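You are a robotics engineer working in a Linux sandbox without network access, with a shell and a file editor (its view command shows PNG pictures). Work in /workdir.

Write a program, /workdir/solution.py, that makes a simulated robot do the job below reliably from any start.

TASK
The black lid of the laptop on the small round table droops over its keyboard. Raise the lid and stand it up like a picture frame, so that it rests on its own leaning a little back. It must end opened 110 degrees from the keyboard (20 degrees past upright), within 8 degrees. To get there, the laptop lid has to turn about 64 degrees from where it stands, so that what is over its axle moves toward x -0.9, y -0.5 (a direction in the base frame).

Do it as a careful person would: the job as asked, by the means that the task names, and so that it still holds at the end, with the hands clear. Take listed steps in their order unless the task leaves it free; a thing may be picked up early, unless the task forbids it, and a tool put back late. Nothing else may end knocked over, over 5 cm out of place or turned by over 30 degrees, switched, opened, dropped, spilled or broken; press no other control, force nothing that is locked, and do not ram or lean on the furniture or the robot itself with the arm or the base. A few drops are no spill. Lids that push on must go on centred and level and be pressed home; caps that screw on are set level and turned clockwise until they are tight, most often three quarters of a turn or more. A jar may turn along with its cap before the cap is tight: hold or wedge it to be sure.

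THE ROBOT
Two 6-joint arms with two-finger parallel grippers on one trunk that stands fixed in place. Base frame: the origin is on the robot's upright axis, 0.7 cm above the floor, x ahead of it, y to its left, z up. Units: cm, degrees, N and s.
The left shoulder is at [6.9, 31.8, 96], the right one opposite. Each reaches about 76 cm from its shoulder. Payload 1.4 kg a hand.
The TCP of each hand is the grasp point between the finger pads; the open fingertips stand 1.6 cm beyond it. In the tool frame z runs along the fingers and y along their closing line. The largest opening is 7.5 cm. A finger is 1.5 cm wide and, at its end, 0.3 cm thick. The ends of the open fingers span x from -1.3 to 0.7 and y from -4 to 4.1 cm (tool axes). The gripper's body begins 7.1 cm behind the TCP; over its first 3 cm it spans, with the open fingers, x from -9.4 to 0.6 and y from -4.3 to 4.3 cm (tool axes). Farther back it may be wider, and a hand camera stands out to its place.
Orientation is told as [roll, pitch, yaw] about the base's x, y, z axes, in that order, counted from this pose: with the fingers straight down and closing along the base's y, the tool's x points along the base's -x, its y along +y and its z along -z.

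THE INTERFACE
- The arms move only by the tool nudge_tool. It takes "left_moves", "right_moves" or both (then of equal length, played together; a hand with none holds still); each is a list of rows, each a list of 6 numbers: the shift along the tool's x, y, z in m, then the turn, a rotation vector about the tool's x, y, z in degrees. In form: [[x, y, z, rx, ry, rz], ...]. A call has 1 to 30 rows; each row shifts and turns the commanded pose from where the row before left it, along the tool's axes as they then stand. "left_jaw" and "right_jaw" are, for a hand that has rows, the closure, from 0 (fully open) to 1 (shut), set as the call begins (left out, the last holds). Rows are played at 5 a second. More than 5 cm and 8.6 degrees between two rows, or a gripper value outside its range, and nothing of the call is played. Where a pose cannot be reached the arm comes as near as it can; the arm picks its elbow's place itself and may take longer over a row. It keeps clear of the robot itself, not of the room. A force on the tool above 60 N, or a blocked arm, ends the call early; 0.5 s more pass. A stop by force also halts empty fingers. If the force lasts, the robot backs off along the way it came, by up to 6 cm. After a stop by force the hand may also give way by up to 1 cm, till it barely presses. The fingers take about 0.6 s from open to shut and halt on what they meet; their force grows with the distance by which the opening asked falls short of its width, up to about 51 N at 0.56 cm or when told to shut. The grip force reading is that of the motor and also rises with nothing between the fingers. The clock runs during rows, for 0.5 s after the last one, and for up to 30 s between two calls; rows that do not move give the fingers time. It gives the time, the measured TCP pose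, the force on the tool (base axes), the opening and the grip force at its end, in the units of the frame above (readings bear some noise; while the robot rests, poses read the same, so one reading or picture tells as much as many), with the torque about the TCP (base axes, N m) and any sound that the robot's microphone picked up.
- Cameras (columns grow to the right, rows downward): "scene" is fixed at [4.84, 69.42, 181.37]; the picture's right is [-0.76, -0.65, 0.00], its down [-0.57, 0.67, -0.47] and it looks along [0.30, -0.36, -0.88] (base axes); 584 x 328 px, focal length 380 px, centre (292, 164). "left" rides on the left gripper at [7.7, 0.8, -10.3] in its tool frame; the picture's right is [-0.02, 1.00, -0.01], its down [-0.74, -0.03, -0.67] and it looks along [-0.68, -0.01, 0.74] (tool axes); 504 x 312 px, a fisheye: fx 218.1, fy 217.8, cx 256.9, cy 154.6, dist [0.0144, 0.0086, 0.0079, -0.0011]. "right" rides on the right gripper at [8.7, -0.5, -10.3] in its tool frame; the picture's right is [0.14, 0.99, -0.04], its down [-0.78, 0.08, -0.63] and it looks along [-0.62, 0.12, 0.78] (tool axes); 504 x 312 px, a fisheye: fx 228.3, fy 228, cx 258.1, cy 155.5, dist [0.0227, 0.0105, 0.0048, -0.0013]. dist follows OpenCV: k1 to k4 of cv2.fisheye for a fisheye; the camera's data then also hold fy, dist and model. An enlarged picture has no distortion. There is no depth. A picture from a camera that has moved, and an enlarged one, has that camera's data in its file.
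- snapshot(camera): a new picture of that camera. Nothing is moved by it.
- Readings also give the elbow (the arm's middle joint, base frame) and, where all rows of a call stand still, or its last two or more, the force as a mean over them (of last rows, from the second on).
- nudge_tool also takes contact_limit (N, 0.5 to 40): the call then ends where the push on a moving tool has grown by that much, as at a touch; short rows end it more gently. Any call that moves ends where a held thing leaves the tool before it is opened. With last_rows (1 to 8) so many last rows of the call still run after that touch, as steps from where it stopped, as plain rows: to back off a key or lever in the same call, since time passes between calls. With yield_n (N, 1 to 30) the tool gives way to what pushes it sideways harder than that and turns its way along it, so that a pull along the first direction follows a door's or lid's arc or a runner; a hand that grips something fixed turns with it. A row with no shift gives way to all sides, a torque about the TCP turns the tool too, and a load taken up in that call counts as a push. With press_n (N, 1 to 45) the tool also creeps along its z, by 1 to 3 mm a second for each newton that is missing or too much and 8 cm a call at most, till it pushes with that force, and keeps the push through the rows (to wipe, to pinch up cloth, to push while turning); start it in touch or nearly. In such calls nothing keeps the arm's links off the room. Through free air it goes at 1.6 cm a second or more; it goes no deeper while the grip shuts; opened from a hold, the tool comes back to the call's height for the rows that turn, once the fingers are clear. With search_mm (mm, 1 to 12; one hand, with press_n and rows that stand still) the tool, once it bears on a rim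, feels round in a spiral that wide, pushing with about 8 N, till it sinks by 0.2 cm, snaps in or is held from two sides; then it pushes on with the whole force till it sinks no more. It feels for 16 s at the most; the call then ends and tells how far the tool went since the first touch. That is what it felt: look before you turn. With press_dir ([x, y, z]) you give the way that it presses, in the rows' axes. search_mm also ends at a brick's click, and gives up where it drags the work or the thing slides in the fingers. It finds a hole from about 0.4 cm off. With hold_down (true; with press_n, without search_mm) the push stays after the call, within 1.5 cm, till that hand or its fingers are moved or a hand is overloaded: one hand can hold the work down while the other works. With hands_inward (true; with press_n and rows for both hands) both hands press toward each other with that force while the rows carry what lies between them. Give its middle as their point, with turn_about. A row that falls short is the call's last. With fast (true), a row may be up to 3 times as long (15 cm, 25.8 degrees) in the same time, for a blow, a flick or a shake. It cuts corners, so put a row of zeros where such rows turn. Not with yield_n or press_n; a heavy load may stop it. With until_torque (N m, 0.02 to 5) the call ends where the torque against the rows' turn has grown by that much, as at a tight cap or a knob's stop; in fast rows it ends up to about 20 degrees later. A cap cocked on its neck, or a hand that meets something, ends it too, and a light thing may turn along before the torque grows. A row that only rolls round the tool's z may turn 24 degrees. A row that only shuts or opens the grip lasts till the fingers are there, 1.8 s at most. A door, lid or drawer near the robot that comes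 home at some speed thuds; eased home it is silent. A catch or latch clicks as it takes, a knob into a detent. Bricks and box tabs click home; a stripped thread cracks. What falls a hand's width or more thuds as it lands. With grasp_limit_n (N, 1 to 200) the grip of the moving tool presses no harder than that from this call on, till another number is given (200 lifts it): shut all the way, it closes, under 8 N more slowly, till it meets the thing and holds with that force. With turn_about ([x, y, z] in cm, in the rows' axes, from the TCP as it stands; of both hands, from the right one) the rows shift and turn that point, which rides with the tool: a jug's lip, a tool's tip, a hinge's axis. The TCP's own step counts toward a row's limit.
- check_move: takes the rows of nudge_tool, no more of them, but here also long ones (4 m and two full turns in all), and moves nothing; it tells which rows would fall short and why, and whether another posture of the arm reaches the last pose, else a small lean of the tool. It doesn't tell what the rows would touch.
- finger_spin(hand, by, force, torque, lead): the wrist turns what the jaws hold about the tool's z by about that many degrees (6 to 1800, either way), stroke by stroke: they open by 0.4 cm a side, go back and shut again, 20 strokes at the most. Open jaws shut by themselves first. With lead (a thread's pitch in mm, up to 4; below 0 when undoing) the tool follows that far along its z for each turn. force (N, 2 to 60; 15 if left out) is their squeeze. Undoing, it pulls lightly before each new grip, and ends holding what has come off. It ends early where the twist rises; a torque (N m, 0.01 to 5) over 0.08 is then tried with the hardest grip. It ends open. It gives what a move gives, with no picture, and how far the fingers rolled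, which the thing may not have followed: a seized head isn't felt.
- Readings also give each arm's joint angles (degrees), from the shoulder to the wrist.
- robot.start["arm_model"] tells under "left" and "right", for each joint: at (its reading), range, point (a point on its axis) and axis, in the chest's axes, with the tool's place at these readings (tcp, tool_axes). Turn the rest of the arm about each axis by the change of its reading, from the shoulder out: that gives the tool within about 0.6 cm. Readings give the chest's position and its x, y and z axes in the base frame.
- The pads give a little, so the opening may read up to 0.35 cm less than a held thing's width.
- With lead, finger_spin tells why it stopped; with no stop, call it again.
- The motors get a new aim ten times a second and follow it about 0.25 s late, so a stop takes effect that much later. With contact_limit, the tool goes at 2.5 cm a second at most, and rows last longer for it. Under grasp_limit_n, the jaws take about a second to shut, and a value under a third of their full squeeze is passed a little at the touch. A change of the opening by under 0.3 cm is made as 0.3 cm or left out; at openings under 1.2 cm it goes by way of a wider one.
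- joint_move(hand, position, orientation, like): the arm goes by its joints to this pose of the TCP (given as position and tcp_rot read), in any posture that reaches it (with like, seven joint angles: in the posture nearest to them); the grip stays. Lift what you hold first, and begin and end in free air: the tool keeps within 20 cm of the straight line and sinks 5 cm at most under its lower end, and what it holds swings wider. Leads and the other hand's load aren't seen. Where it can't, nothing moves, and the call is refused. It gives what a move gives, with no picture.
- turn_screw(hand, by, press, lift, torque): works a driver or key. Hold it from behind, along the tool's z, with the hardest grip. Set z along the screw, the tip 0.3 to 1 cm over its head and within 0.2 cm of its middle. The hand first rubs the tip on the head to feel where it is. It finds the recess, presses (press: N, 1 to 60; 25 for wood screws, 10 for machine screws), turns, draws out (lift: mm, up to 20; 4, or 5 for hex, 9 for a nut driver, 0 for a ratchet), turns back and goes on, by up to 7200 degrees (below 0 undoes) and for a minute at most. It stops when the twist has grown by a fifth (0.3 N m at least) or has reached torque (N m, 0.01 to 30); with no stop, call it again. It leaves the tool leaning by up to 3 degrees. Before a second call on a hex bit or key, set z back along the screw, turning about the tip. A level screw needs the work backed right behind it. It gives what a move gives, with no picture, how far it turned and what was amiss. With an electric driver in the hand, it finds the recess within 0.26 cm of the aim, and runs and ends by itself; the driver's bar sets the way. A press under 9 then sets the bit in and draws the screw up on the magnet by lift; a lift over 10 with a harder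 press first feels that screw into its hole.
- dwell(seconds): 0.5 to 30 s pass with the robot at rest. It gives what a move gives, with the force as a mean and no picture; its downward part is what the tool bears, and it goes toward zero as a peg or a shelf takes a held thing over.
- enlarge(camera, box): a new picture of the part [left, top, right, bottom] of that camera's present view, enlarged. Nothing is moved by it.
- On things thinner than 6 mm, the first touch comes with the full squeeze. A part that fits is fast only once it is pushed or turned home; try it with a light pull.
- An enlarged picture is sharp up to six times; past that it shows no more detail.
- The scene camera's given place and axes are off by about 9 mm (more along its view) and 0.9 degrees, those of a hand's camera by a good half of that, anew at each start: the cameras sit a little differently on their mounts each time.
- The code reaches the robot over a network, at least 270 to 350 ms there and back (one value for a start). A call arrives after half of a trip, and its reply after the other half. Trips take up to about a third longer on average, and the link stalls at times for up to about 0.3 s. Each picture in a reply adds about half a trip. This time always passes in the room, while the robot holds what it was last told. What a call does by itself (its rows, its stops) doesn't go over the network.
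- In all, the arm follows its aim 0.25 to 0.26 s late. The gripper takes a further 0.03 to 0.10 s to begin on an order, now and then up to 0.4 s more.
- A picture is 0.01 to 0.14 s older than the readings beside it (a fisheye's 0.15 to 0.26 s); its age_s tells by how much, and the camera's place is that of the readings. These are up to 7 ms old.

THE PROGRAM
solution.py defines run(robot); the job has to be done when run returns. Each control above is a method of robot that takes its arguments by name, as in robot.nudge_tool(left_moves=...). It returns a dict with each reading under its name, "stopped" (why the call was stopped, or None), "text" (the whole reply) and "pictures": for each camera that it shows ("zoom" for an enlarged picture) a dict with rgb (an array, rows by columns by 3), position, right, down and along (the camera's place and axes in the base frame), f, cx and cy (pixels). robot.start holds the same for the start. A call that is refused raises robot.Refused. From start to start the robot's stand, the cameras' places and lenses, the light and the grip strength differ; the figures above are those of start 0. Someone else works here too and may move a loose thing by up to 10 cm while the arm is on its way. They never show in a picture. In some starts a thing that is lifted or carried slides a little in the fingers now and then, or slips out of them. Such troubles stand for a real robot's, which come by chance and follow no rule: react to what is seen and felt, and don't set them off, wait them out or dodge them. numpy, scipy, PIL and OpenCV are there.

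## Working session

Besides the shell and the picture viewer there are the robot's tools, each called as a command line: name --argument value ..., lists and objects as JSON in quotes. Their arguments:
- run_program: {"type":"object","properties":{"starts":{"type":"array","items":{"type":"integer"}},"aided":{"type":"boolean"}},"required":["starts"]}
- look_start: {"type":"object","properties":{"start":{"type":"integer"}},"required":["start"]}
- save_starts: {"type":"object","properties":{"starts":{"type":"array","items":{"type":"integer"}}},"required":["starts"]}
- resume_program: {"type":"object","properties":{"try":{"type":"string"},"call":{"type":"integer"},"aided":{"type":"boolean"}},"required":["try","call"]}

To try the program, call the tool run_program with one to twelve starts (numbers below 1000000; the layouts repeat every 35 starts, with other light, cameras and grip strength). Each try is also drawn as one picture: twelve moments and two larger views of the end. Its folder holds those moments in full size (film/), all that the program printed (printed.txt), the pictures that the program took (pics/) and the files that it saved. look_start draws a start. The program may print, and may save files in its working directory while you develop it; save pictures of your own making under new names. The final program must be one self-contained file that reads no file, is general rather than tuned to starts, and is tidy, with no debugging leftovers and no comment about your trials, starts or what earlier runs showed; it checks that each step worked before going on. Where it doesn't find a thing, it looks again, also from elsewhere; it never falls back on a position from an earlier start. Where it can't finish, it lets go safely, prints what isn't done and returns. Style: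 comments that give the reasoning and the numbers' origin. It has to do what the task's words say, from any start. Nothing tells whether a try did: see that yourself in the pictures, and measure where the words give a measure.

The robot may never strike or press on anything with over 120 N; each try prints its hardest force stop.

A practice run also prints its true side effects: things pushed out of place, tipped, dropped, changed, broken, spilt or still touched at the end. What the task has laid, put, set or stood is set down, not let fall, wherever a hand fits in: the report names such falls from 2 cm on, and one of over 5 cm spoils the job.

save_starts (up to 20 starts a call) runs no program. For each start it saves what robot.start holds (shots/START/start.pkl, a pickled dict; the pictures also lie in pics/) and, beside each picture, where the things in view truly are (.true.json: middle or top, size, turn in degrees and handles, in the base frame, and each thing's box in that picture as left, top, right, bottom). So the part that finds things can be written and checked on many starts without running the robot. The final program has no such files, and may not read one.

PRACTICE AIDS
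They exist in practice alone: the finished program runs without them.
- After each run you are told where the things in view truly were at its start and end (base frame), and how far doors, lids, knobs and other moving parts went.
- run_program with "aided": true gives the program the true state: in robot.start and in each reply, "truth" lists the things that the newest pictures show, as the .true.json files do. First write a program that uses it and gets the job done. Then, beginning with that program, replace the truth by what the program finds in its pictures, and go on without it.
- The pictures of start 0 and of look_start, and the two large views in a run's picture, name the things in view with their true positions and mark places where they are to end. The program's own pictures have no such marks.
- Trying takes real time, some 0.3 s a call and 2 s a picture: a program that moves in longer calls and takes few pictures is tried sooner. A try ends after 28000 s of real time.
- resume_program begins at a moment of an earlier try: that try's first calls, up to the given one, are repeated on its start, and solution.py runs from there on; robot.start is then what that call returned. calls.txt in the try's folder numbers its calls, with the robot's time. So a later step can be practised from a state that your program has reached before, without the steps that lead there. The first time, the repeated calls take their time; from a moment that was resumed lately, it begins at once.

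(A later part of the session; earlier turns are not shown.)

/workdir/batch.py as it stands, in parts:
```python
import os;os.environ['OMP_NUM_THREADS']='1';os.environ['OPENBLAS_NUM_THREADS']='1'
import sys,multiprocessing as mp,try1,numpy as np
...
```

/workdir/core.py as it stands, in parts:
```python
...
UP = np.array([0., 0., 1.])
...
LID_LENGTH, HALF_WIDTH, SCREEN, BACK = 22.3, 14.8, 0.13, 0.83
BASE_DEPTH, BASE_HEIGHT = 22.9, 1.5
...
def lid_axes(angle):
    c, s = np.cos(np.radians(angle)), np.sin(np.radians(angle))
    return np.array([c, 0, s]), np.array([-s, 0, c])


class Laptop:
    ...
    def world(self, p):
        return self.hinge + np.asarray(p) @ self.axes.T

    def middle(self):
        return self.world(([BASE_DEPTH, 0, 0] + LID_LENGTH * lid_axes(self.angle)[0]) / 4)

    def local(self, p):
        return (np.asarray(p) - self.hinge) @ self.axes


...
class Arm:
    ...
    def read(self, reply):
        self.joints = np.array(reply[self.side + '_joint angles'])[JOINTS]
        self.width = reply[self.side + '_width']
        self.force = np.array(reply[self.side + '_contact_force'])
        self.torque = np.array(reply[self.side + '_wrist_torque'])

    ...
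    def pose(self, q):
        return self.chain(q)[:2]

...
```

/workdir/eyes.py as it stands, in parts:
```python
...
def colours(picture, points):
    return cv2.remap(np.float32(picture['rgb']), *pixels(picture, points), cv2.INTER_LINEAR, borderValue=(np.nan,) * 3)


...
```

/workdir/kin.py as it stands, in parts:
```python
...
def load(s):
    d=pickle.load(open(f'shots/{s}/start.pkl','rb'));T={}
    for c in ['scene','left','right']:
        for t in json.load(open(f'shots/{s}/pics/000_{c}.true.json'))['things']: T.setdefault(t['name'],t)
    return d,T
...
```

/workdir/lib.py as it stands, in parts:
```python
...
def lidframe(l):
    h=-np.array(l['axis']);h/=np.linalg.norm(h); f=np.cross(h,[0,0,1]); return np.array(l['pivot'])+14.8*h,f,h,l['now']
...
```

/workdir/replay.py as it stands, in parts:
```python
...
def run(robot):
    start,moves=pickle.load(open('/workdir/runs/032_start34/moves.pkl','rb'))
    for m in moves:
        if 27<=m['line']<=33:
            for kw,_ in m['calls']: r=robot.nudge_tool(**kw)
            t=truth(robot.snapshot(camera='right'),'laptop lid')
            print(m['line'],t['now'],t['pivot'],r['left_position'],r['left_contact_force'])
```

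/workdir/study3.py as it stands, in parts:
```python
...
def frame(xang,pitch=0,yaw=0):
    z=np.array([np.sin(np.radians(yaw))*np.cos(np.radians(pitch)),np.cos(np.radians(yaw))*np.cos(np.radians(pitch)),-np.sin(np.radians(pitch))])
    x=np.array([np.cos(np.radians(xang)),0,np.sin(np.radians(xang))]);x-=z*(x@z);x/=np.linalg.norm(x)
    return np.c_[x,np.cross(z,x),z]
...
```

run_program --starts '[1,4,5,7,19,21,22,27,30,33]' --aided true

```text
start 1: the program ran to its end; ended at 24 s after 21 calls; force stops 0; side effects: none; picture: runs/035_start1/film.png
truly, at the start (base frame, cm): laptop lid middle [59.5, -9.8, 85.4], turned to 62.9 degrees (shut 0.0, open 130.0); parts carton middle [59.4, 22.8, 78.1], turned 93.0 degrees; laptop cable plug middle [59.5, -25.8, 74.5], turned 165.0 degrees; adapter lead middle [59.6, -31.9, 74.0]; parts box lid middle [57.4, 12.2, 78.3], turned 99.0 degrees; small parts box middle [57.4, 12.2, 76.1], turned 99.0 degrees; small screwdriver middle [33.9, 4.4, 74.4], turned -121.0 degrees; small screwdriver middle [32.5, -1.7, 74.4], turned 71.0 degrees; laptop middle [66.1, -11.6, 74.4], turned 165.0 degrees; usb cable middle [72.5, -22.5, 74.2]; laptop power key middle [61.7, 2.4, 75.3], slid to -0.0 (shut 0.0, open 0.1); water bottle middle [72.9, 11.6, 87.3], turned 109.0 degrees; bottle cap middle [72.9, 11.6, 102.1], turned 109.0 degrees
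truly, at the end (base frame, cm): laptop lid middle [59.5, -9.8, 85.4], turned to 62.9 degrees (shut 0.0, open 130.0); bottle cap middle [72.9, 11.6, 102.1], turned 109.0 degrees; adapter lead middle [59.6, -31.9, 74.0]; laptop cable plug middle [59.5, -25.8, 74.5], turned 165.0 degrees
truly, parts that move: laptop lid turns from 0 (shut) to 130 (open) degrees: 62.9 at the start, 62.9 to 62.9 on the way, 62.9 at the end; laptop power key slides from 0 (shut) to 1 (open) mm: -0 at the start, -0 to -0 on the way, -0 at the end

start 4: the program ran to its end; ended at 24 s after 21 calls; force stops 0; side effects: none; picture: runs/035_start4/film.png
truly, at the start (base frame, cm): laptop lid middle [61.3, -0.5, 83.5], turned to 49.4 degrees (shut 0.0, open 130.0); parts carton middle [54.3, 31.7, 77.9], turned 108.0 degrees; parts box lid middle [54.0, 21.9, 77.9], turned 94.0 degrees; small parts box middle [54.0, 21.9, 75.6], turned 94.0 degrees; small screwdriver middle [32.3, 10.9, 73.9], turned -91.0 degrees; adapter lead middle [61.9, -22.1, 73.5]; water bottle middle [67.9, 21.8, 86.8], turned 90.0 degrees; small screwdriver middle [34.9, 2.6, 73.9], turned 77.0 degrees; bottle cap middle [67.9, 21.8, 101.7], turned 90.0 degrees; laptop middle [65.8, -1.2, 74.0], turned 172.0 degrees
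truly, at the end (base frame, cm): laptop lid middle [61.3, -0.5, 83.5], turned to 49.4 degrees (shut 0.0, open 130.0); bottle cap middle [67.9, 21.8, 101.7], turned 90.0 degrees; adapter lead middle [61.9, -22.1, 73.5]; laptop cable plug middle [61.0, -16.1, 74.0], turned 172.0 degrees; water bottle middle [67.9, 21.8, 86.8], turned 90.0 degrees
truly, parts that move: laptop lid turns from 0 (shut) to 130 (open) degrees: 49.4 at the start, 49.4 to 49.4 on the way, 49.4 at the end

start 5: the program ran to its end; ended at 26 s after 21 calls; force stops 0; side effects: none; picture: runs/035_start5/film.png
truly, at the start (base frame, cm): laptop lid middle [58.7, 5.0, 84.9], turned to 51.5 degrees (shut 0.0, open 130.0); parts carton middle [47.8, 35.6, 78.8], turned 116.0 degrees; parts box lid middle [51.5, 26.9, 79.0], turned 126.0 degrees; small parts box middle [51.5, 26.9, 76.8], turned 126.0 degrees; small screwdriver middle [26.5, 17.1, 75.1], turned -46.0 degrees; water bottle middle [67.0, 28.9, 88.0], turned 143.0 degrees; small screwdriver middle [31.8, 4.7, 75.1], turned 44.0 degrees; bottle cap middle [67.0, 28.9, 102.8], turned 143.0 degrees; laptop middle [63.6, 4.6, 75.1], turned 175.0 degrees; supplies carton middle [28.4, -63.0, 62.0], turned 98.0 degrees
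truly, at the end (base frame, cm): laptop lid middle [58.7, 5.0, 84.9], turned to 51.5 degrees (shut 0.0, open 130.0); bottle cap middle [67.0, 28.9, 102.8], turned 143.0 degrees; adapter lead middle [60.7, -16.6, 74.6]; laptop cable plug middle [59.5, -10.6, 75.2], turned 175.0 degrees; usb adapter middle [65.5, -19.0, 71.4], turned 16.0 degrees
truly, parts that move: laptop lid turns from 0 (shut) to 130 (open) degrees: 51.5 at the start, 51.5 to 51.5 on the way, 51.5 at the end

start 7: the program ran to its end; ended at 28 s after 21 calls; force stops 0; side effects: none; picture: runs/035_start7/film.png
truly, at the start (base frame, cm): laptop lid middle [54.4, 40.1, 84.6], turned to 46.4 degrees (shut 0.0, open 130.0); parts carton middle [29.3, 61.7, 79.8], turned 145.0 degrees; parts box lid middle [34.8, 53.8, 79.4], turned 125.0 degrees; small parts box middle [34.8, 53.8, 77.1], turned 125.0 degrees; water bottle middle [46.7, 64.6, 88.3], turned -176.0 degrees; bottle cap middle [46.7, 64.6, 103.1], turned -176.0 degrees; small screwdriver middle [22.8, 32.6, 75.4], turned -34.0 degrees; supplies carton middle [65.7, -33.7, 62.3], turned 131.0 degrees
truly, at the end (base frame, cm): laptop lid middle [54.4, 40.1, 84.6], turned to 46.4 degrees (shut 0.0, open 130.0); bottle cap middle [46.7, 64.6, 103.1], turned -176.0 degrees; adapter lead middle [67.3, 22.8, 75.0]; laptop cable plug middle [63.0, 27.2, 75.5], turned -152.0 degrees; parts box lid middle [34.8, 53.8, 79.4], turned 125.0 degrees
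truly, parts that move: laptop lid turns from 0 (shut) to 130 (open) degrees: 46.4 at the start, 46.4 to 46.4 on the way, 46.4 at the end

start 19: the program ran to its end; ended at 28 s after 21 calls; force stops 0; side effects: none; picture: runs/035_start19/film.png
truly, at the start (base frame, cm): laptop lid middle [57.7, 36.9, 84.6], turned to 46.8 degrees (shut 0.0, open 130.0); parts carton middle [31.5, 57.4, 79.2], turned 143.0 degrees; parts box lid middle [39.3, 51.3, 79.3], turned 141.0 degrees; water bottle middle [51.2, 57.3, 88.2], turned 123.0 degrees; bottle cap middle [51.2, 57.3, 103.1], turned 123.0 degrees; supplies carton middle [68.7, -37.0, 62.2], turned 131.0 degrees; small screwdriver middle [22.8, 25.4, 75.3], turned 15.0 degrees
truly, at the end (base frame, cm): laptop lid middle [57.7, 36.9, 84.6], turned to 46.8 degrees (shut 0.0, open 130.0); bottle cap middle [51.2, 57.3, 103.1], turned 123.0 degrees; water bottle middle [51.2, 57.3, 88.2], turned 123.0 degrees; adapter lead middle [70.6, 19.6, 75.0]; laptop cable plug middle [66.3, 24.0, 75.4], turned -152.0 degrees; parts box lid middle [39.3, 51.3, 79.3], turned 141.0 degrees
truly, parts that move: laptop lid turns from 0 (shut) to 130 (open) degrees: 46.8 at the start, 46.8 to 46.8 on the way, 46.8 at the end

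start 21: the program ran to its end; ended at 25 s after 21 calls; force stops 0; side effects: none; picture: runs/035_start21/film.png
truly, at the start (base frame, cm): laptop lid middle [57.7, -9.2, 85.9], turned to 55.0 degrees (shut 0.0, open 130.0); parts carton middle [52.9, 24.0, 80.0], turned 87.0 degrees; adapter lead middle [56.9, -31.1, 75.3]; laptop cable plug middle [56.6, -25.0, 75.7], turned 166.0 degrees; parts box lid middle [53.9, 13.2, 79.6], turned 103.0 degrees; small parts box middle [53.9, 13.2, 77.3], turned 103.0 degrees; small screwdriver middle [29.5, -10.5, 75.7], turned 96.0 degrees; usb adapter middle [61.2, -34.3, 72.0], turned 8.0 degrees; small screwdriver middle [29.1, 8.6, 75.7], turned -23.0 degrees; laptop middle [63.0, -10.6, 75.7], turned 166.0 degrees; usb cable middle [70.5, -21.9, 75.3]; water bottle middle [69.3, 11.0, 88.5], turned 131.0 degrees; bottle cap middle [69.3, 11.0, 103.4], turned 131.0 degrees; usb plug middle [77.0, -9.8, 75.4], turned 85.0 degrees
truly, at the end (base frame, cm): laptop lid middle [57.7, -9.2, 85.9], turned to 55.0 degrees (shut 0.0, open 130.0); bottle cap middle [69.3, 11.0, 103.4], turned 131.0 degrees; adapter lead middle [56.9, -31.1, 75.3]; laptop cable plug middle [56.6, -25.0, 75.7], turned 166.0 degrees; water bottle middle [69.3, 11.0, 88.5], turned 131.0 degrees
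truly, parts that move: laptop lid turns from 0 (shut) to 130 (open) degrees: 55 at the start, 55 to 55 on the way, 55 at the end

start 22: the program ran to its end; ended at 24 s after 21 calls; force stops 0; side effects: none; picture: runs/035_start22/film.png
truly, at the start (base frame, cm): laptop lid middle [57.5, -10.7, 85.1], turned to 62.4 degrees (shut 0.0, open 130.0); laptop cable plug middle [56.9, -26.7, 74.3], turned 163.0 degrees; adapter lead middle [56.8, -32.8, 73.8]; parts carton middle [61.2, 22.1, 78.3], turned 72.0 degrees; small screwdriver middle [29.2, -14.1, 74.1], turned 64.0 degrees; parts box lid middle [56.0, 12.2, 78.1], turned 98.0 degrees; small parts box middle [56.0, 12.2, 75.9], turned 98.0 degrees; small screwdriver middle [32.2, 7.3, 74.1], turned -48.0 degrees; laptop middle [63.9, -12.7, 74.2], turned 163.0 degrees; usb cable middle [71.4, -24.0, 73.8]; water bottle middle [72.0, 7.0, 87.1], turned 27.0 degrees; bottle cap middle [72.0, 7.0, 101.9], turned 27.0 degrees
truly, at the end (base frame, cm): laptop lid middle [57.5, -10.7, 85.1], turned to 62.4 degrees (shut 0.0, open 130.0); bottle cap middle [72.0, 7.0, 101.9], turned 27.0 degrees; adapter lead middle [56.8, -32.8, 73.8]
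truly, parts that move: laptop lid turns from 0 (shut) to 130 (open) degrees: 62.4 at the start, 62.4 to 62.4 on the way, 62.4 at the end

start 27: the program ran to its end; ended at 25 s after 21 calls; force stops 0; side effects: none; picture: runs/035_start27/film.png
truly, at the start (base frame, cm): laptop lid middle [62.6, 0.5, 85.7], turned to 62.7 degrees (shut 0.0, open 130.0); parts carton middle [58.4, 32.4, 79.1], turned 107.0 degrees; parts box lid middle [58.9, 22.3, 78.8], turned 90.0 degrees; small parts box middle [58.9, 22.3, 76.5], turned 90.0 degrees; small screwdriver middle [36.5, 8.4, 74.7], turned -73.0 degrees; adapter lead middle [65.0, -21.5, 74.4]; small screwdriver middle [38.0, -1.6, 74.7], turned 94.0 degrees; water bottle middle [75.2, 21.0, 87.7], turned 123.0 degrees; bottle cap middle [75.2, 21.0, 102.5], turned 123.0 degrees; laptop middle [69.3, -0.6, 74.8], turned 171.0 degrees; usb cable middle [77.4, -10.9, 74.5]
truly, at the end (base frame, cm): laptop lid middle [62.6, 0.5, 85.7], turned to 62.7 degrees (shut 0.0, open 130.0); bottle cap middle [75.2, 21.0, 102.5], turned 123.0 degrees; adapter lead middle [65.0, -21.5, 74.4]
truly, parts that move: laptop lid turns from 0 (shut) to 130 (open) degrees: 62.7 at the start, 62.7 to 62.7 on the way, 62.7 at the end

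start 30: the program ran to its end; ended at 25 s after 21 calls; force stops 0; side effects: none; picture: runs/035_start30/film.png
truly, at the start (base frame, cm): laptop lid middle [57.7, 1.2, 86.8], turned to 65.0 degrees (shut 0.0, open 130.0); parts box lid middle [53.6, 23.4, 79.6], turned 90.0 degrees; small parts box middle [53.6, 23.4, 77.4], turned 90.0 degrees; small screwdriver middle [32.3, 16.0, 75.7], turned -72.0 degrees; parts carton middle [60.7, 31.5, 79.8], turned 158.0 degrees; adapter lead middle [60.0, -20.9, 75.3]; water bottle middle [65.4, 20.8, 88.6], turned 91.0 degrees; usb adapter middle [64.5, -23.8, 72.1], turned 12.0 degrees; small screwdriver middle [32.8, -5.0, 75.7], turned 73.0 degrees; bottle cap middle [65.4, 20.8, 103.4], turned 91.0 degrees; laptop middle [64.7, -0.1, 75.7], turned 169.0 degrees; usb cable middle [72.9, -9.4, 75.4]
truly, at the end (base frame, cm): laptop lid middle [57.7, 1.2, 86.8], turned to 65.0 degrees (shut 0.0, open 130.0); bottle cap middle [65.4, 20.8, 103.4], turned 91.0 degrees; adapter lead middle [60.0, -20.9, 75.3]; laptop cable plug middle [59.3, -14.9, 75.8], turned 169.0 degrees; water bottle middle [65.4, 20.8, 88.6], turned 91.0 degrees
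truly, parts that move: laptop lid turns from 0 (shut) to 130 (open) degrees: 65 at the start, 65 to 65 on the way, 65 at the end

start 33: the program ran to its end; ended at 25 s after 21 calls; force stops 0; side effects: none; picture: runs/035_start33/film.png
truly, at the start (base frame, cm): laptop lid middle [66.0, -1.6, 84.7], turned to 45.7 degrees (shut 0.0, open 130.0); small screwdriver middle [35.2, 12.5, 75.6], turned -90.0 degrees; parts box lid middle [59.4, 20.5, 79.5], turned 109.0 degrees; small parts box middle [59.4, 20.5, 77.2], turned 109.0 degrees; parts carton middle [63.4, 30.3, 79.5], turned 158.0 degrees; adapter lead middle [65.5, -23.1, 75.1]; small screwdriver middle [37.2, 3.3, 75.6], turned 129.0 degrees; water bottle middle [73.4, 24.1, 88.4], turned 53.0 degrees; bottle cap middle [73.4, 24.1, 103.3], turned 53.0 degrees; laptop middle [70.0, -2.3, 75.6], turned 170.0 degrees
truly, at the end (base frame, cm): laptop lid middle [66.0, -1.6, 84.7], turned to 45.7 degrees (shut 0.0, open 130.0); bottle cap middle [73.4, 24.1, 103.3], turned 53.0 degrees; adapter lead middle [65.5, -23.1, 75.1]; laptop cable plug middle [64.8, -17.1, 75.6], turned 170.0 degrees; parts box lid middle [59.4, 20.5, 79.5], turned 109.0 degrees
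truly, parts that move: laptop lid turns from 0 (shut) to 130 (open) degrees: 45.7 at the start, 45.7 to 45.7 on the way, 45.7 at the end
```

```bash
cd /workdir; cat >> eyes.py <<'E'


SIZE, SCALE = 360, 4.


class View:
    def __init__(self, picture, target):
        self.position = np.array(picture['position'], float)
        along = target - self.position
        right = np.cross(along, UP)
        self.axes = np.array([v / np.linalg.norm(v) for v in (right, np.cross(along, right), along)])
        self.focal = SCALE * np.linalg.norm(along)
        rows, columns = np.mgrid[:SIZE, :SIZE] - SIZE / 2
        self.rgb = colours(picture, self.position + np.dstack([columns, rows, 0 * rows + self.focal]) @ self.axes)

    def project(self, points):
        seen = (points - self.position) @ self.axes.T
        return SIZE / 2 + self.focal * seen[..., :2] / seen[..., 2:]
E
cat > e2.py <<'E'
from eyes import *
import pickle,glob,sys
from lib import lidframe
def true(d):
    O,f,h,th=lidframe(d['lid']);return Laptop(O,np.degrees(np.arctan2(f[1],f[0])),th)
def sheet(ims,name,n=4):
    ims=list(ims)+[0*ims[0]]*(-len(ims)%n)
    cv2.imwrite(name,np.vstack([np.hstack(ims[i:i+n]) for i in range(0,len(ims),n)])[...,::-1])
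if __name__=='__main__':
    ims=[]
    for r in sorted(glob.glob('runs/035_*')):
        d=pickle.load(open(r+'/data.pkl','rb'))[1];L=true(d)
        for c in('left','right'):
            v=View(d['pics'][c],L.middle());im=np.uint8(np.nan_to_num(v.rgb)).copy();u,n=lid_axes(L.angle)
            for p in v.project(L.world([a+[0,h,0] for h in(-14.8,14.8) for a in(.83*n,22.3*u+.83*n,np.array([22.9,0,0]))])): cv2.circle(im,tuple(np.int32(p)),2,(0,255,0),-1)
            ims.append(im[30:330,30:330])
    sheet(ims,'pics/v.png',5)
E
python e2.py
```

```text
(no output)
```

View /workdir/pics/v.png

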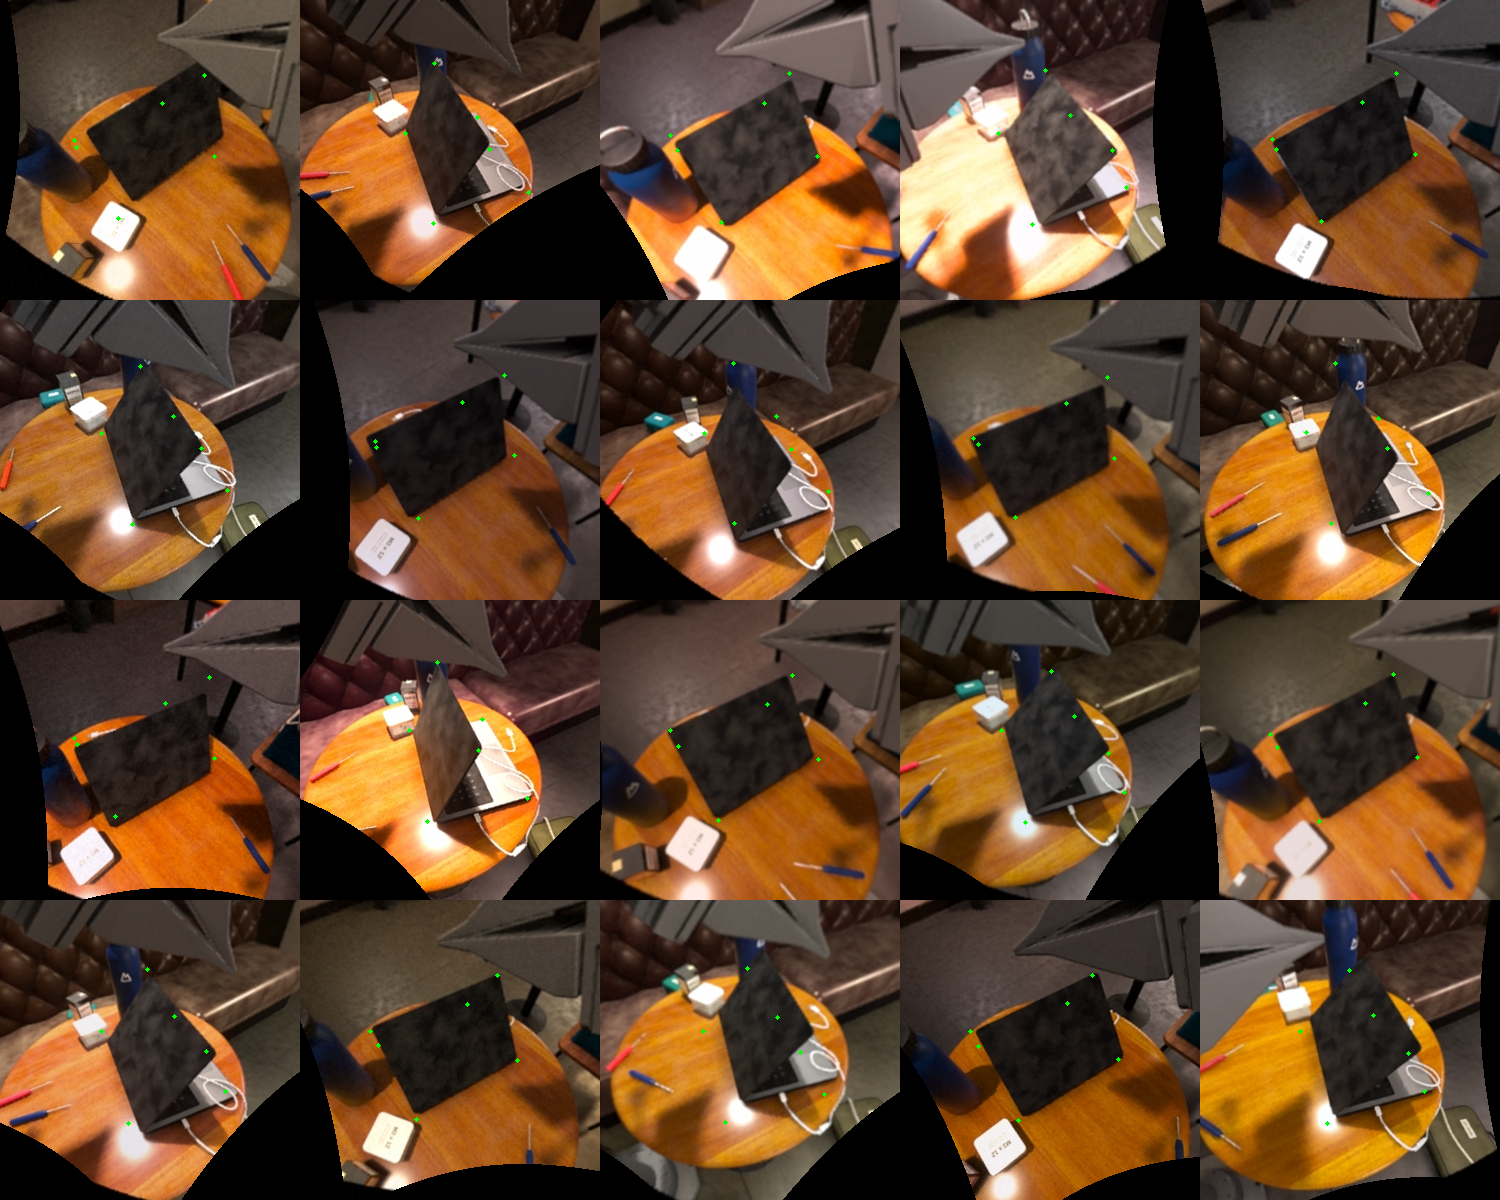

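```bash
cd /workdir; python - <<'E'
s=open('eyes.py').read()
i=s.index('SIZE, SCALE')
s=s[:i]+'''SIZE, SCALE = 360, 4.
LID = np.array([[0, -HALF_WIDTH, SCREEN], [LID_LENGTH, HALF_WIDTH, BACK]])
BASE = np.array([[.1, -HALF_WIDTH, -BASE_HEIGHT], [BASE_DEPTH, HALF_WIDTH, 0]])
DECK = np.array([[.1, -HALF_WIDTH, -.001], [BASE_DEPTH, HALF_WIDTH, 0]])
KEYS = np.array([[2, -13.5, 0], [13.5, 13.5, .001]])


def box_edges(box):
    points, tangents = [], []
    for axis in np.flatnonzero(box[1] - box[0] > 3):
        for corner in ((0, 0), (0, 1), (1, 0), (1, 1)):
            for place in np.arange(box[0, axis] + 1.3, box[1, axis] - 1.2):
                points.append(np.insert(np.delete(box, axis, 1)[corner, (0, 1)], axis, place))
                tangents.append(np.eye(3)[axis])
    return np.array([points, tangents])


LID_EDGES, BASE_EDGES = box_edges(LID), np.hstack([box_edges(BASE), box_edges(KEYS)[:, ::2]])


def lid_frame(angle):
    along, normal = lid_axes(angle)
    return np.array([along, [0, 1, 0], normal])


def edges(angle):
    return np.hstack([LID_EDGES @ lid_frame(angle), BASE_EDGES])


def outline(angle, eye):
    def covered(box, spots, frame=np.eye(3)):
        depths = (box[:, None] - frame @ eye) / ((spots - eye) @ frame.T + 1e-9)
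        return depths.min(axis=0).max(axis=1) <= depths.max(axis=0).min(axis=1)

    def black(spots):
        return covered(LID, spots, lid_frame(angle)) | covered(KEYS, spots) | covered(BASE, spots) & ~covered(DECK, spots)
    points, tangents = edges(angle)
    sides = np.cross(tangents, points - eye)
    sides /= np.linalg.norm(sides, axis=1)[:, None]
    a, b, c, d = (black(points + step * sides) for step in (-.5, -.02, .02, .5))
    shown = np.flatnonzero((a == b) & (b != c) & (c == d))
    return shown, points[shown], (sides * np.where(a, 1, -1)[:, None])[shown]


class View:
    def __init__(self, picture, target, pivot=None):
        self.position = np.array(picture['position'], float)
        self.pivot = self.position if pivot is None else pivot
        self.doubt = np.repeat([.6, .6] if pivot is None else [2.5, .5], 3)
        along = target - self.position
        right = np.cross(along, UP)
        self.axes = np.array([v / np.linalg.norm(v) for v in (right, np.cross(along, right), along)])
        self.focal = SCALE * np.linalg.norm(along)
        rows, columns = np.mgrid[:SIZE, :SIZE] - SIZE / 2
        self.rgb = colours(picture, self.position + np.dstack([columns, rows, 0 * rows + self.focal]) @ self.axes)
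        red, _, blue = np.moveaxis(cv2.GaussianBlur(self.rgb, (0, 0), .8), -1, 0)
        self.red, self.light = red, np.log(np.minimum(red + np.maximum(0, red - blue - 15), 250) + 20)

    def project(self, points, slip=np.zeros(6)):
        moved = (points - self.pivot - slip[3:]) @ Rotation.from_rotvec(slip[:3], degrees=True).as_matrix() + self.pivot
        seen = (moved - self.position) @ self.axes.T
        return SIZE / 2 + self.focal * seen[..., :2] / seen[..., 2:]

    def drawn(self, laptop, slip=np.zeros(6)):
        shown, points, sides = outline(laptop.angle, laptop.local(self.position))
        spots, beside = (self.project(laptop.world(p), slip) for p in (points, points + .1 * sides))
        return shown, spots, (beside - spots) / np.linalg.norm(beside - spots, axis=1)[:, None]

    def guesses(self, centre, reach, yaws, angles, count=6):
        down, right = np.nan_to_num(np.gradient(self.light))
        steepness = np.hypot(down, right)
        turns = np.arange(16) * np.pi / 8
        maps = [np.clip(((right * np.cos(t) + down * np.sin(t)) / (steepness + 1e-6) - .8) / .15, 0, 1) * np.clip((steepness - .02) / .1, 0, 1) for t in turns]
        maps = np.array([cv2.blur(cv2.dilate(cv2.blur(m, (3, 3)), np.ones((3, 3))), (3, 3)) for m in maps])
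        shifts = np.mgrid[-reach:reach + .1:1.2, -reach:reach + .1:1.2, :1].reshape(3, -1).T
        found = []
        for yaw in yaws:
            for angle in angles:
                laptop = Laptop(centre, yaw, angle)
                shown, _, normals = (x[::2] for x in self.drawn(laptop))
                facing = np.round(np.arctan2(normals[:, 1], normals[:, 0]) * 8 / np.pi).astype(int) % 16
                spots = np.clip(self.project(laptop.world(edges(angle)[0, shown]) + shifts[:, None]) + .5, 0, SIZE - 1).astype(int)
                scores = (maps[facing, spots[..., 1], spots[..., 0]] - .3).sum(axis=1)
                found.append([scores.max(), *(centre + shifts[scores.argmax()]), yaw, angle])
        best = []
        for _, *guess in sorted(found, reverse=True):
            if all(np.abs((guess - other) / [4, 4, 4, 9, 13]).max() > 1 for other in best):
                best.append(np.array(guess))
        return [Laptop(g[:3], *g[3:]) for g in best[:count]]

    def match(self, laptop, slip, reach):
        shown, spots, normals = self.drawn(laptop, slip)
        steps = np.arange(-reach - 1.5, reach + 1.6, .25)
        lines = np.float32(spots[:, None] + steps[:, None] * normals[:, None])
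        light, red = (np.nan_to_num(p[:, 8:] - p[:, :-8]) for p in (cv2.remap(image, lines, None, cv2.INTER_CUBIC) for image in (self.light, self.red)))
        rise = light * np.exp(-.5 * (steps[4:-4] / reach) ** 2) if reach > 3 else red
        at = rise.argmax(axis=1)
        offsets, contrast = steps[4 + at], light[np.arange(len(at)), at]
        weights = np.clip((contrast - .08) / .3, 0, 1) * (np.abs(offsets) < reach)
        return shown, spots + offsets[:, None] * normals, normals, weights

    def misses(self, laptop, slip, matches):
        shown, found, normals, _ = matches
        return np.sum((self.project(laptop.world(edges(laptop.angle)[0, shown]), slip) - found) * normals, axis=1)

    def settle(self, guess):
        laptop, slips = guess, np.zeros((1, 6))
        for reach in (8, 6, 4, 2.5, 2):
            matches = self.match(laptop, slips[0], reach)
            laptop, slips = adjust([(self, matches)], laptop, slips, guess, [10, 10, 1.5, 20, 20], reach / 4)
        support = matches[3] * np.exp(-.5 * (self.misses(laptop, slips[0], matches) / .6) ** 2)
        return (support - .3).sum(), support.mean(), laptop, matches, slips[0]


def adjust(sightings, laptop, slips, prior, doubt, tolerance=.4):
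    def numbers(laptop):
        return np.r_[laptop.hinge, laptop.yaw, laptop.angle]

    def errors(x):
        parts = [(x[:5] - numbers(prior)) / doubt]
        for (view, matches), slip in zip(sightings, x[5:].reshape(-1, 6)):
            misses = view.misses(Laptop(x[:3], *x[3:5]), slip, matches)
            parts += [slip / view.doubt, EDGE_W * matches[3] * misses / (1 + (misses / tolerance) ** 2) ** .3]
        return np.concatenate(parts)
    x = least_squares(errors, np.r_[numbers(laptop), slips.ravel()], method='lm', ftol=1e-3).x
    return Laptop(x[:3], *x[3:5]), x[5:].reshape(-1, 6)
EDGE_W=1.
'''
open('eyes.py','w').write(s)
E
cat > e3.py <<'E'
import os;os.environ['OMP_NUM_THREADS']='1';os.environ['OPENBLAS_NUM_THREADS']='1'
from e2 import *
import time,multiprocessing as mp
np.set_printoptions(precision=1,suppress=True,linewidth=200)
def draw(v,L,slip,m,txt=''):
    im=np.uint8(np.nan_to_num(v.rgb)).copy();_,sp,_=v.drawn(L,slip)
    mi=v.misses(L,slip,m)
    for p,w,e in zip(v.project(L.world(edges(L.angle)[0,m[0]]),slip),m[3],mi): cv2.circle(im,tuple(np.int32(p+.5)),1,(0,255,0) if w>.5 and abs(e)<.8 else (255,0,255),-1)
    im=im[50:310,50:310].copy();cv2.putText(im,txt,(2,12),0,.4,(255,255,0));return im
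def pivots(r,d):
    st=pickle.load(open(r+'/moves.pkl','rb'))[0]
    return dict(scene=None,**{s:Arm(st,s).pose(q)[0] for s,q in zip(('left','right'),d['joints'])})
def w(r):
    d=pickle.load(open(r+'/data.pkl','rb'))[0];L=true(d);pv=pivots(r,d);ims=[];o=r[9:]
    c0=L.world([1,6,0]);c0[2]=75.5;dirn=np.degrees(np.arctan2(c0[1],c0[0]))
    for c in('left','right','scene'):
        t=time.time();v=View(d['pics'][c],c0+5*UP,pv[c]);G=v.guesses(c0,15,dirn+np.arange(-44,45,4),np.arange(36,78,6));t1=time.time()
        R=[v.settle(g) for g in G];k=int(np.argmax([x[0] for x in R]));sc,su,F,m,sl=R[k]
        o+=f'|{c[0]} k{k} {sc:.0f}/{sorted(x[0] for x in R)[-2]:.0f} {su:.2f} {L.local(F.hinge)} {F.yaw-L.yaw:.1f} {F.angle-L.angle:.1f}';ims.append(draw(v,F,sl,m,r[9:]))
    return o+' t %.1f %.1f'%(t1-t,time.time()-t1),ims
if __name__=='__main__':
    R=mp.Pool(2).map(w,sorted(glob.glob('runs/035_*')))
    for o,_ in R:print(o)
    sheet([i for _,x in R for i in x],'pics/v.png',6)
E
python e3.py
```

```text
start1|l k4 50/40 0.70 [ 2.4 -0.4  0.7] 1.9 0.9|r k1 38/37 0.69 [-0.4  1.1  0.1] 1.5 0.7|s k5 3/0 0.32 [3.7 0.4 0.1] 0.6 7.7 t 0.5 0.2
start19|l k1 21/20 0.46 [-1.4 -0.7 -0.3] 1.4 -1.1|r k0 -3/-8 0.26 [ 0.6 -0.1 -0.7] 0.1 1.9|s k1 37/36 0.56 [ 1.  -0.8 -0.4] 0.1 0.5 t 0.5 0.2
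start21|l k4 50/50 0.81 [-0.9 -0.9  0.1] 1.0 -2.8|r k3 42/41 0.73 [-0.7 -0.7  0.2] -1.2 0.2|s k1 43/33 0.61 [ 0.6 -1.2 -0. ] 0.3 1.8 t 0.5 0.2
start22|l k4 61/58 0.69 [0.6 1.9 0.1] -4.4 -28.7|r k5 46/46 0.78 [-0.6  0.6 -1.2] 0.3 -0.9|s k0 23/15 0.45 [0.4 0.1 0. ] -0.8 0.0 t 0.5 0.2
start27|l k1 60/49 0.74 [-0.6 -0.  -0.9] -3.0 -3.7|r k5 48/48 0.64 [ 0.7  0.8 -0.6] -0.2 -0.2|s k2 -8/-10 0.24 [-0.2 18.  -0.3] 2.2 -28.2 t 0.6 0.2
start30|l k0 35/35 0.63 [-2.4 -0.  -1.2] -0.8 -4.2|r k0 21/4 0.45 [-0.5  0.8  0.3] 1.3 1.2|s k0 17/2 0.42 [ 2.3 -1.3 -0.2] -1.0 1.7 t 0.4 0.2
start33|l k1 46/46 0.76 [ 0.7 -0.6  0.6] 1.8 0.3|r k0 44/44 0.76 [ 0.   0.7 -0.2] -0.3 0.6|s k5 65/65 0.78 [-1.1 -0.2  0.4] 0.3 0.0 t 0.5 0.2
start4|l k3 62/60 0.78 [ 0.5 -0.8  0.6] 1.0 -0.6|r k5 35/35 0.66 [ 1.1 -0.1  1.2] 2.0 3.0|s k2 -5/-20 0.26 [-1.4  0.7  0.5] -1.0 -0.2 t 0.5 0.2
start5|l k3 55/50 0.71 [ 0.3 -0.1  0.4] -2.5 -2.4|r k3 50/49 0.65 [1.6 1.3 1.2] -2.6 1.2|s k4 67/67 0.78 [-0.1  0.   0.1] -0.0 0.5 t 0.5 0.2
start7|l k2 44/44 0.73 [-0.9 -0.5  0.4] -0.2 -1.3|r k2 45/45 0.77 [ 0.9 -1.7  2.1] -3.8 1.6|s k0 23/-12 0.46 [-1.6  0.3 -1.2] -0.1 0.2 t 0.6 0.2
```

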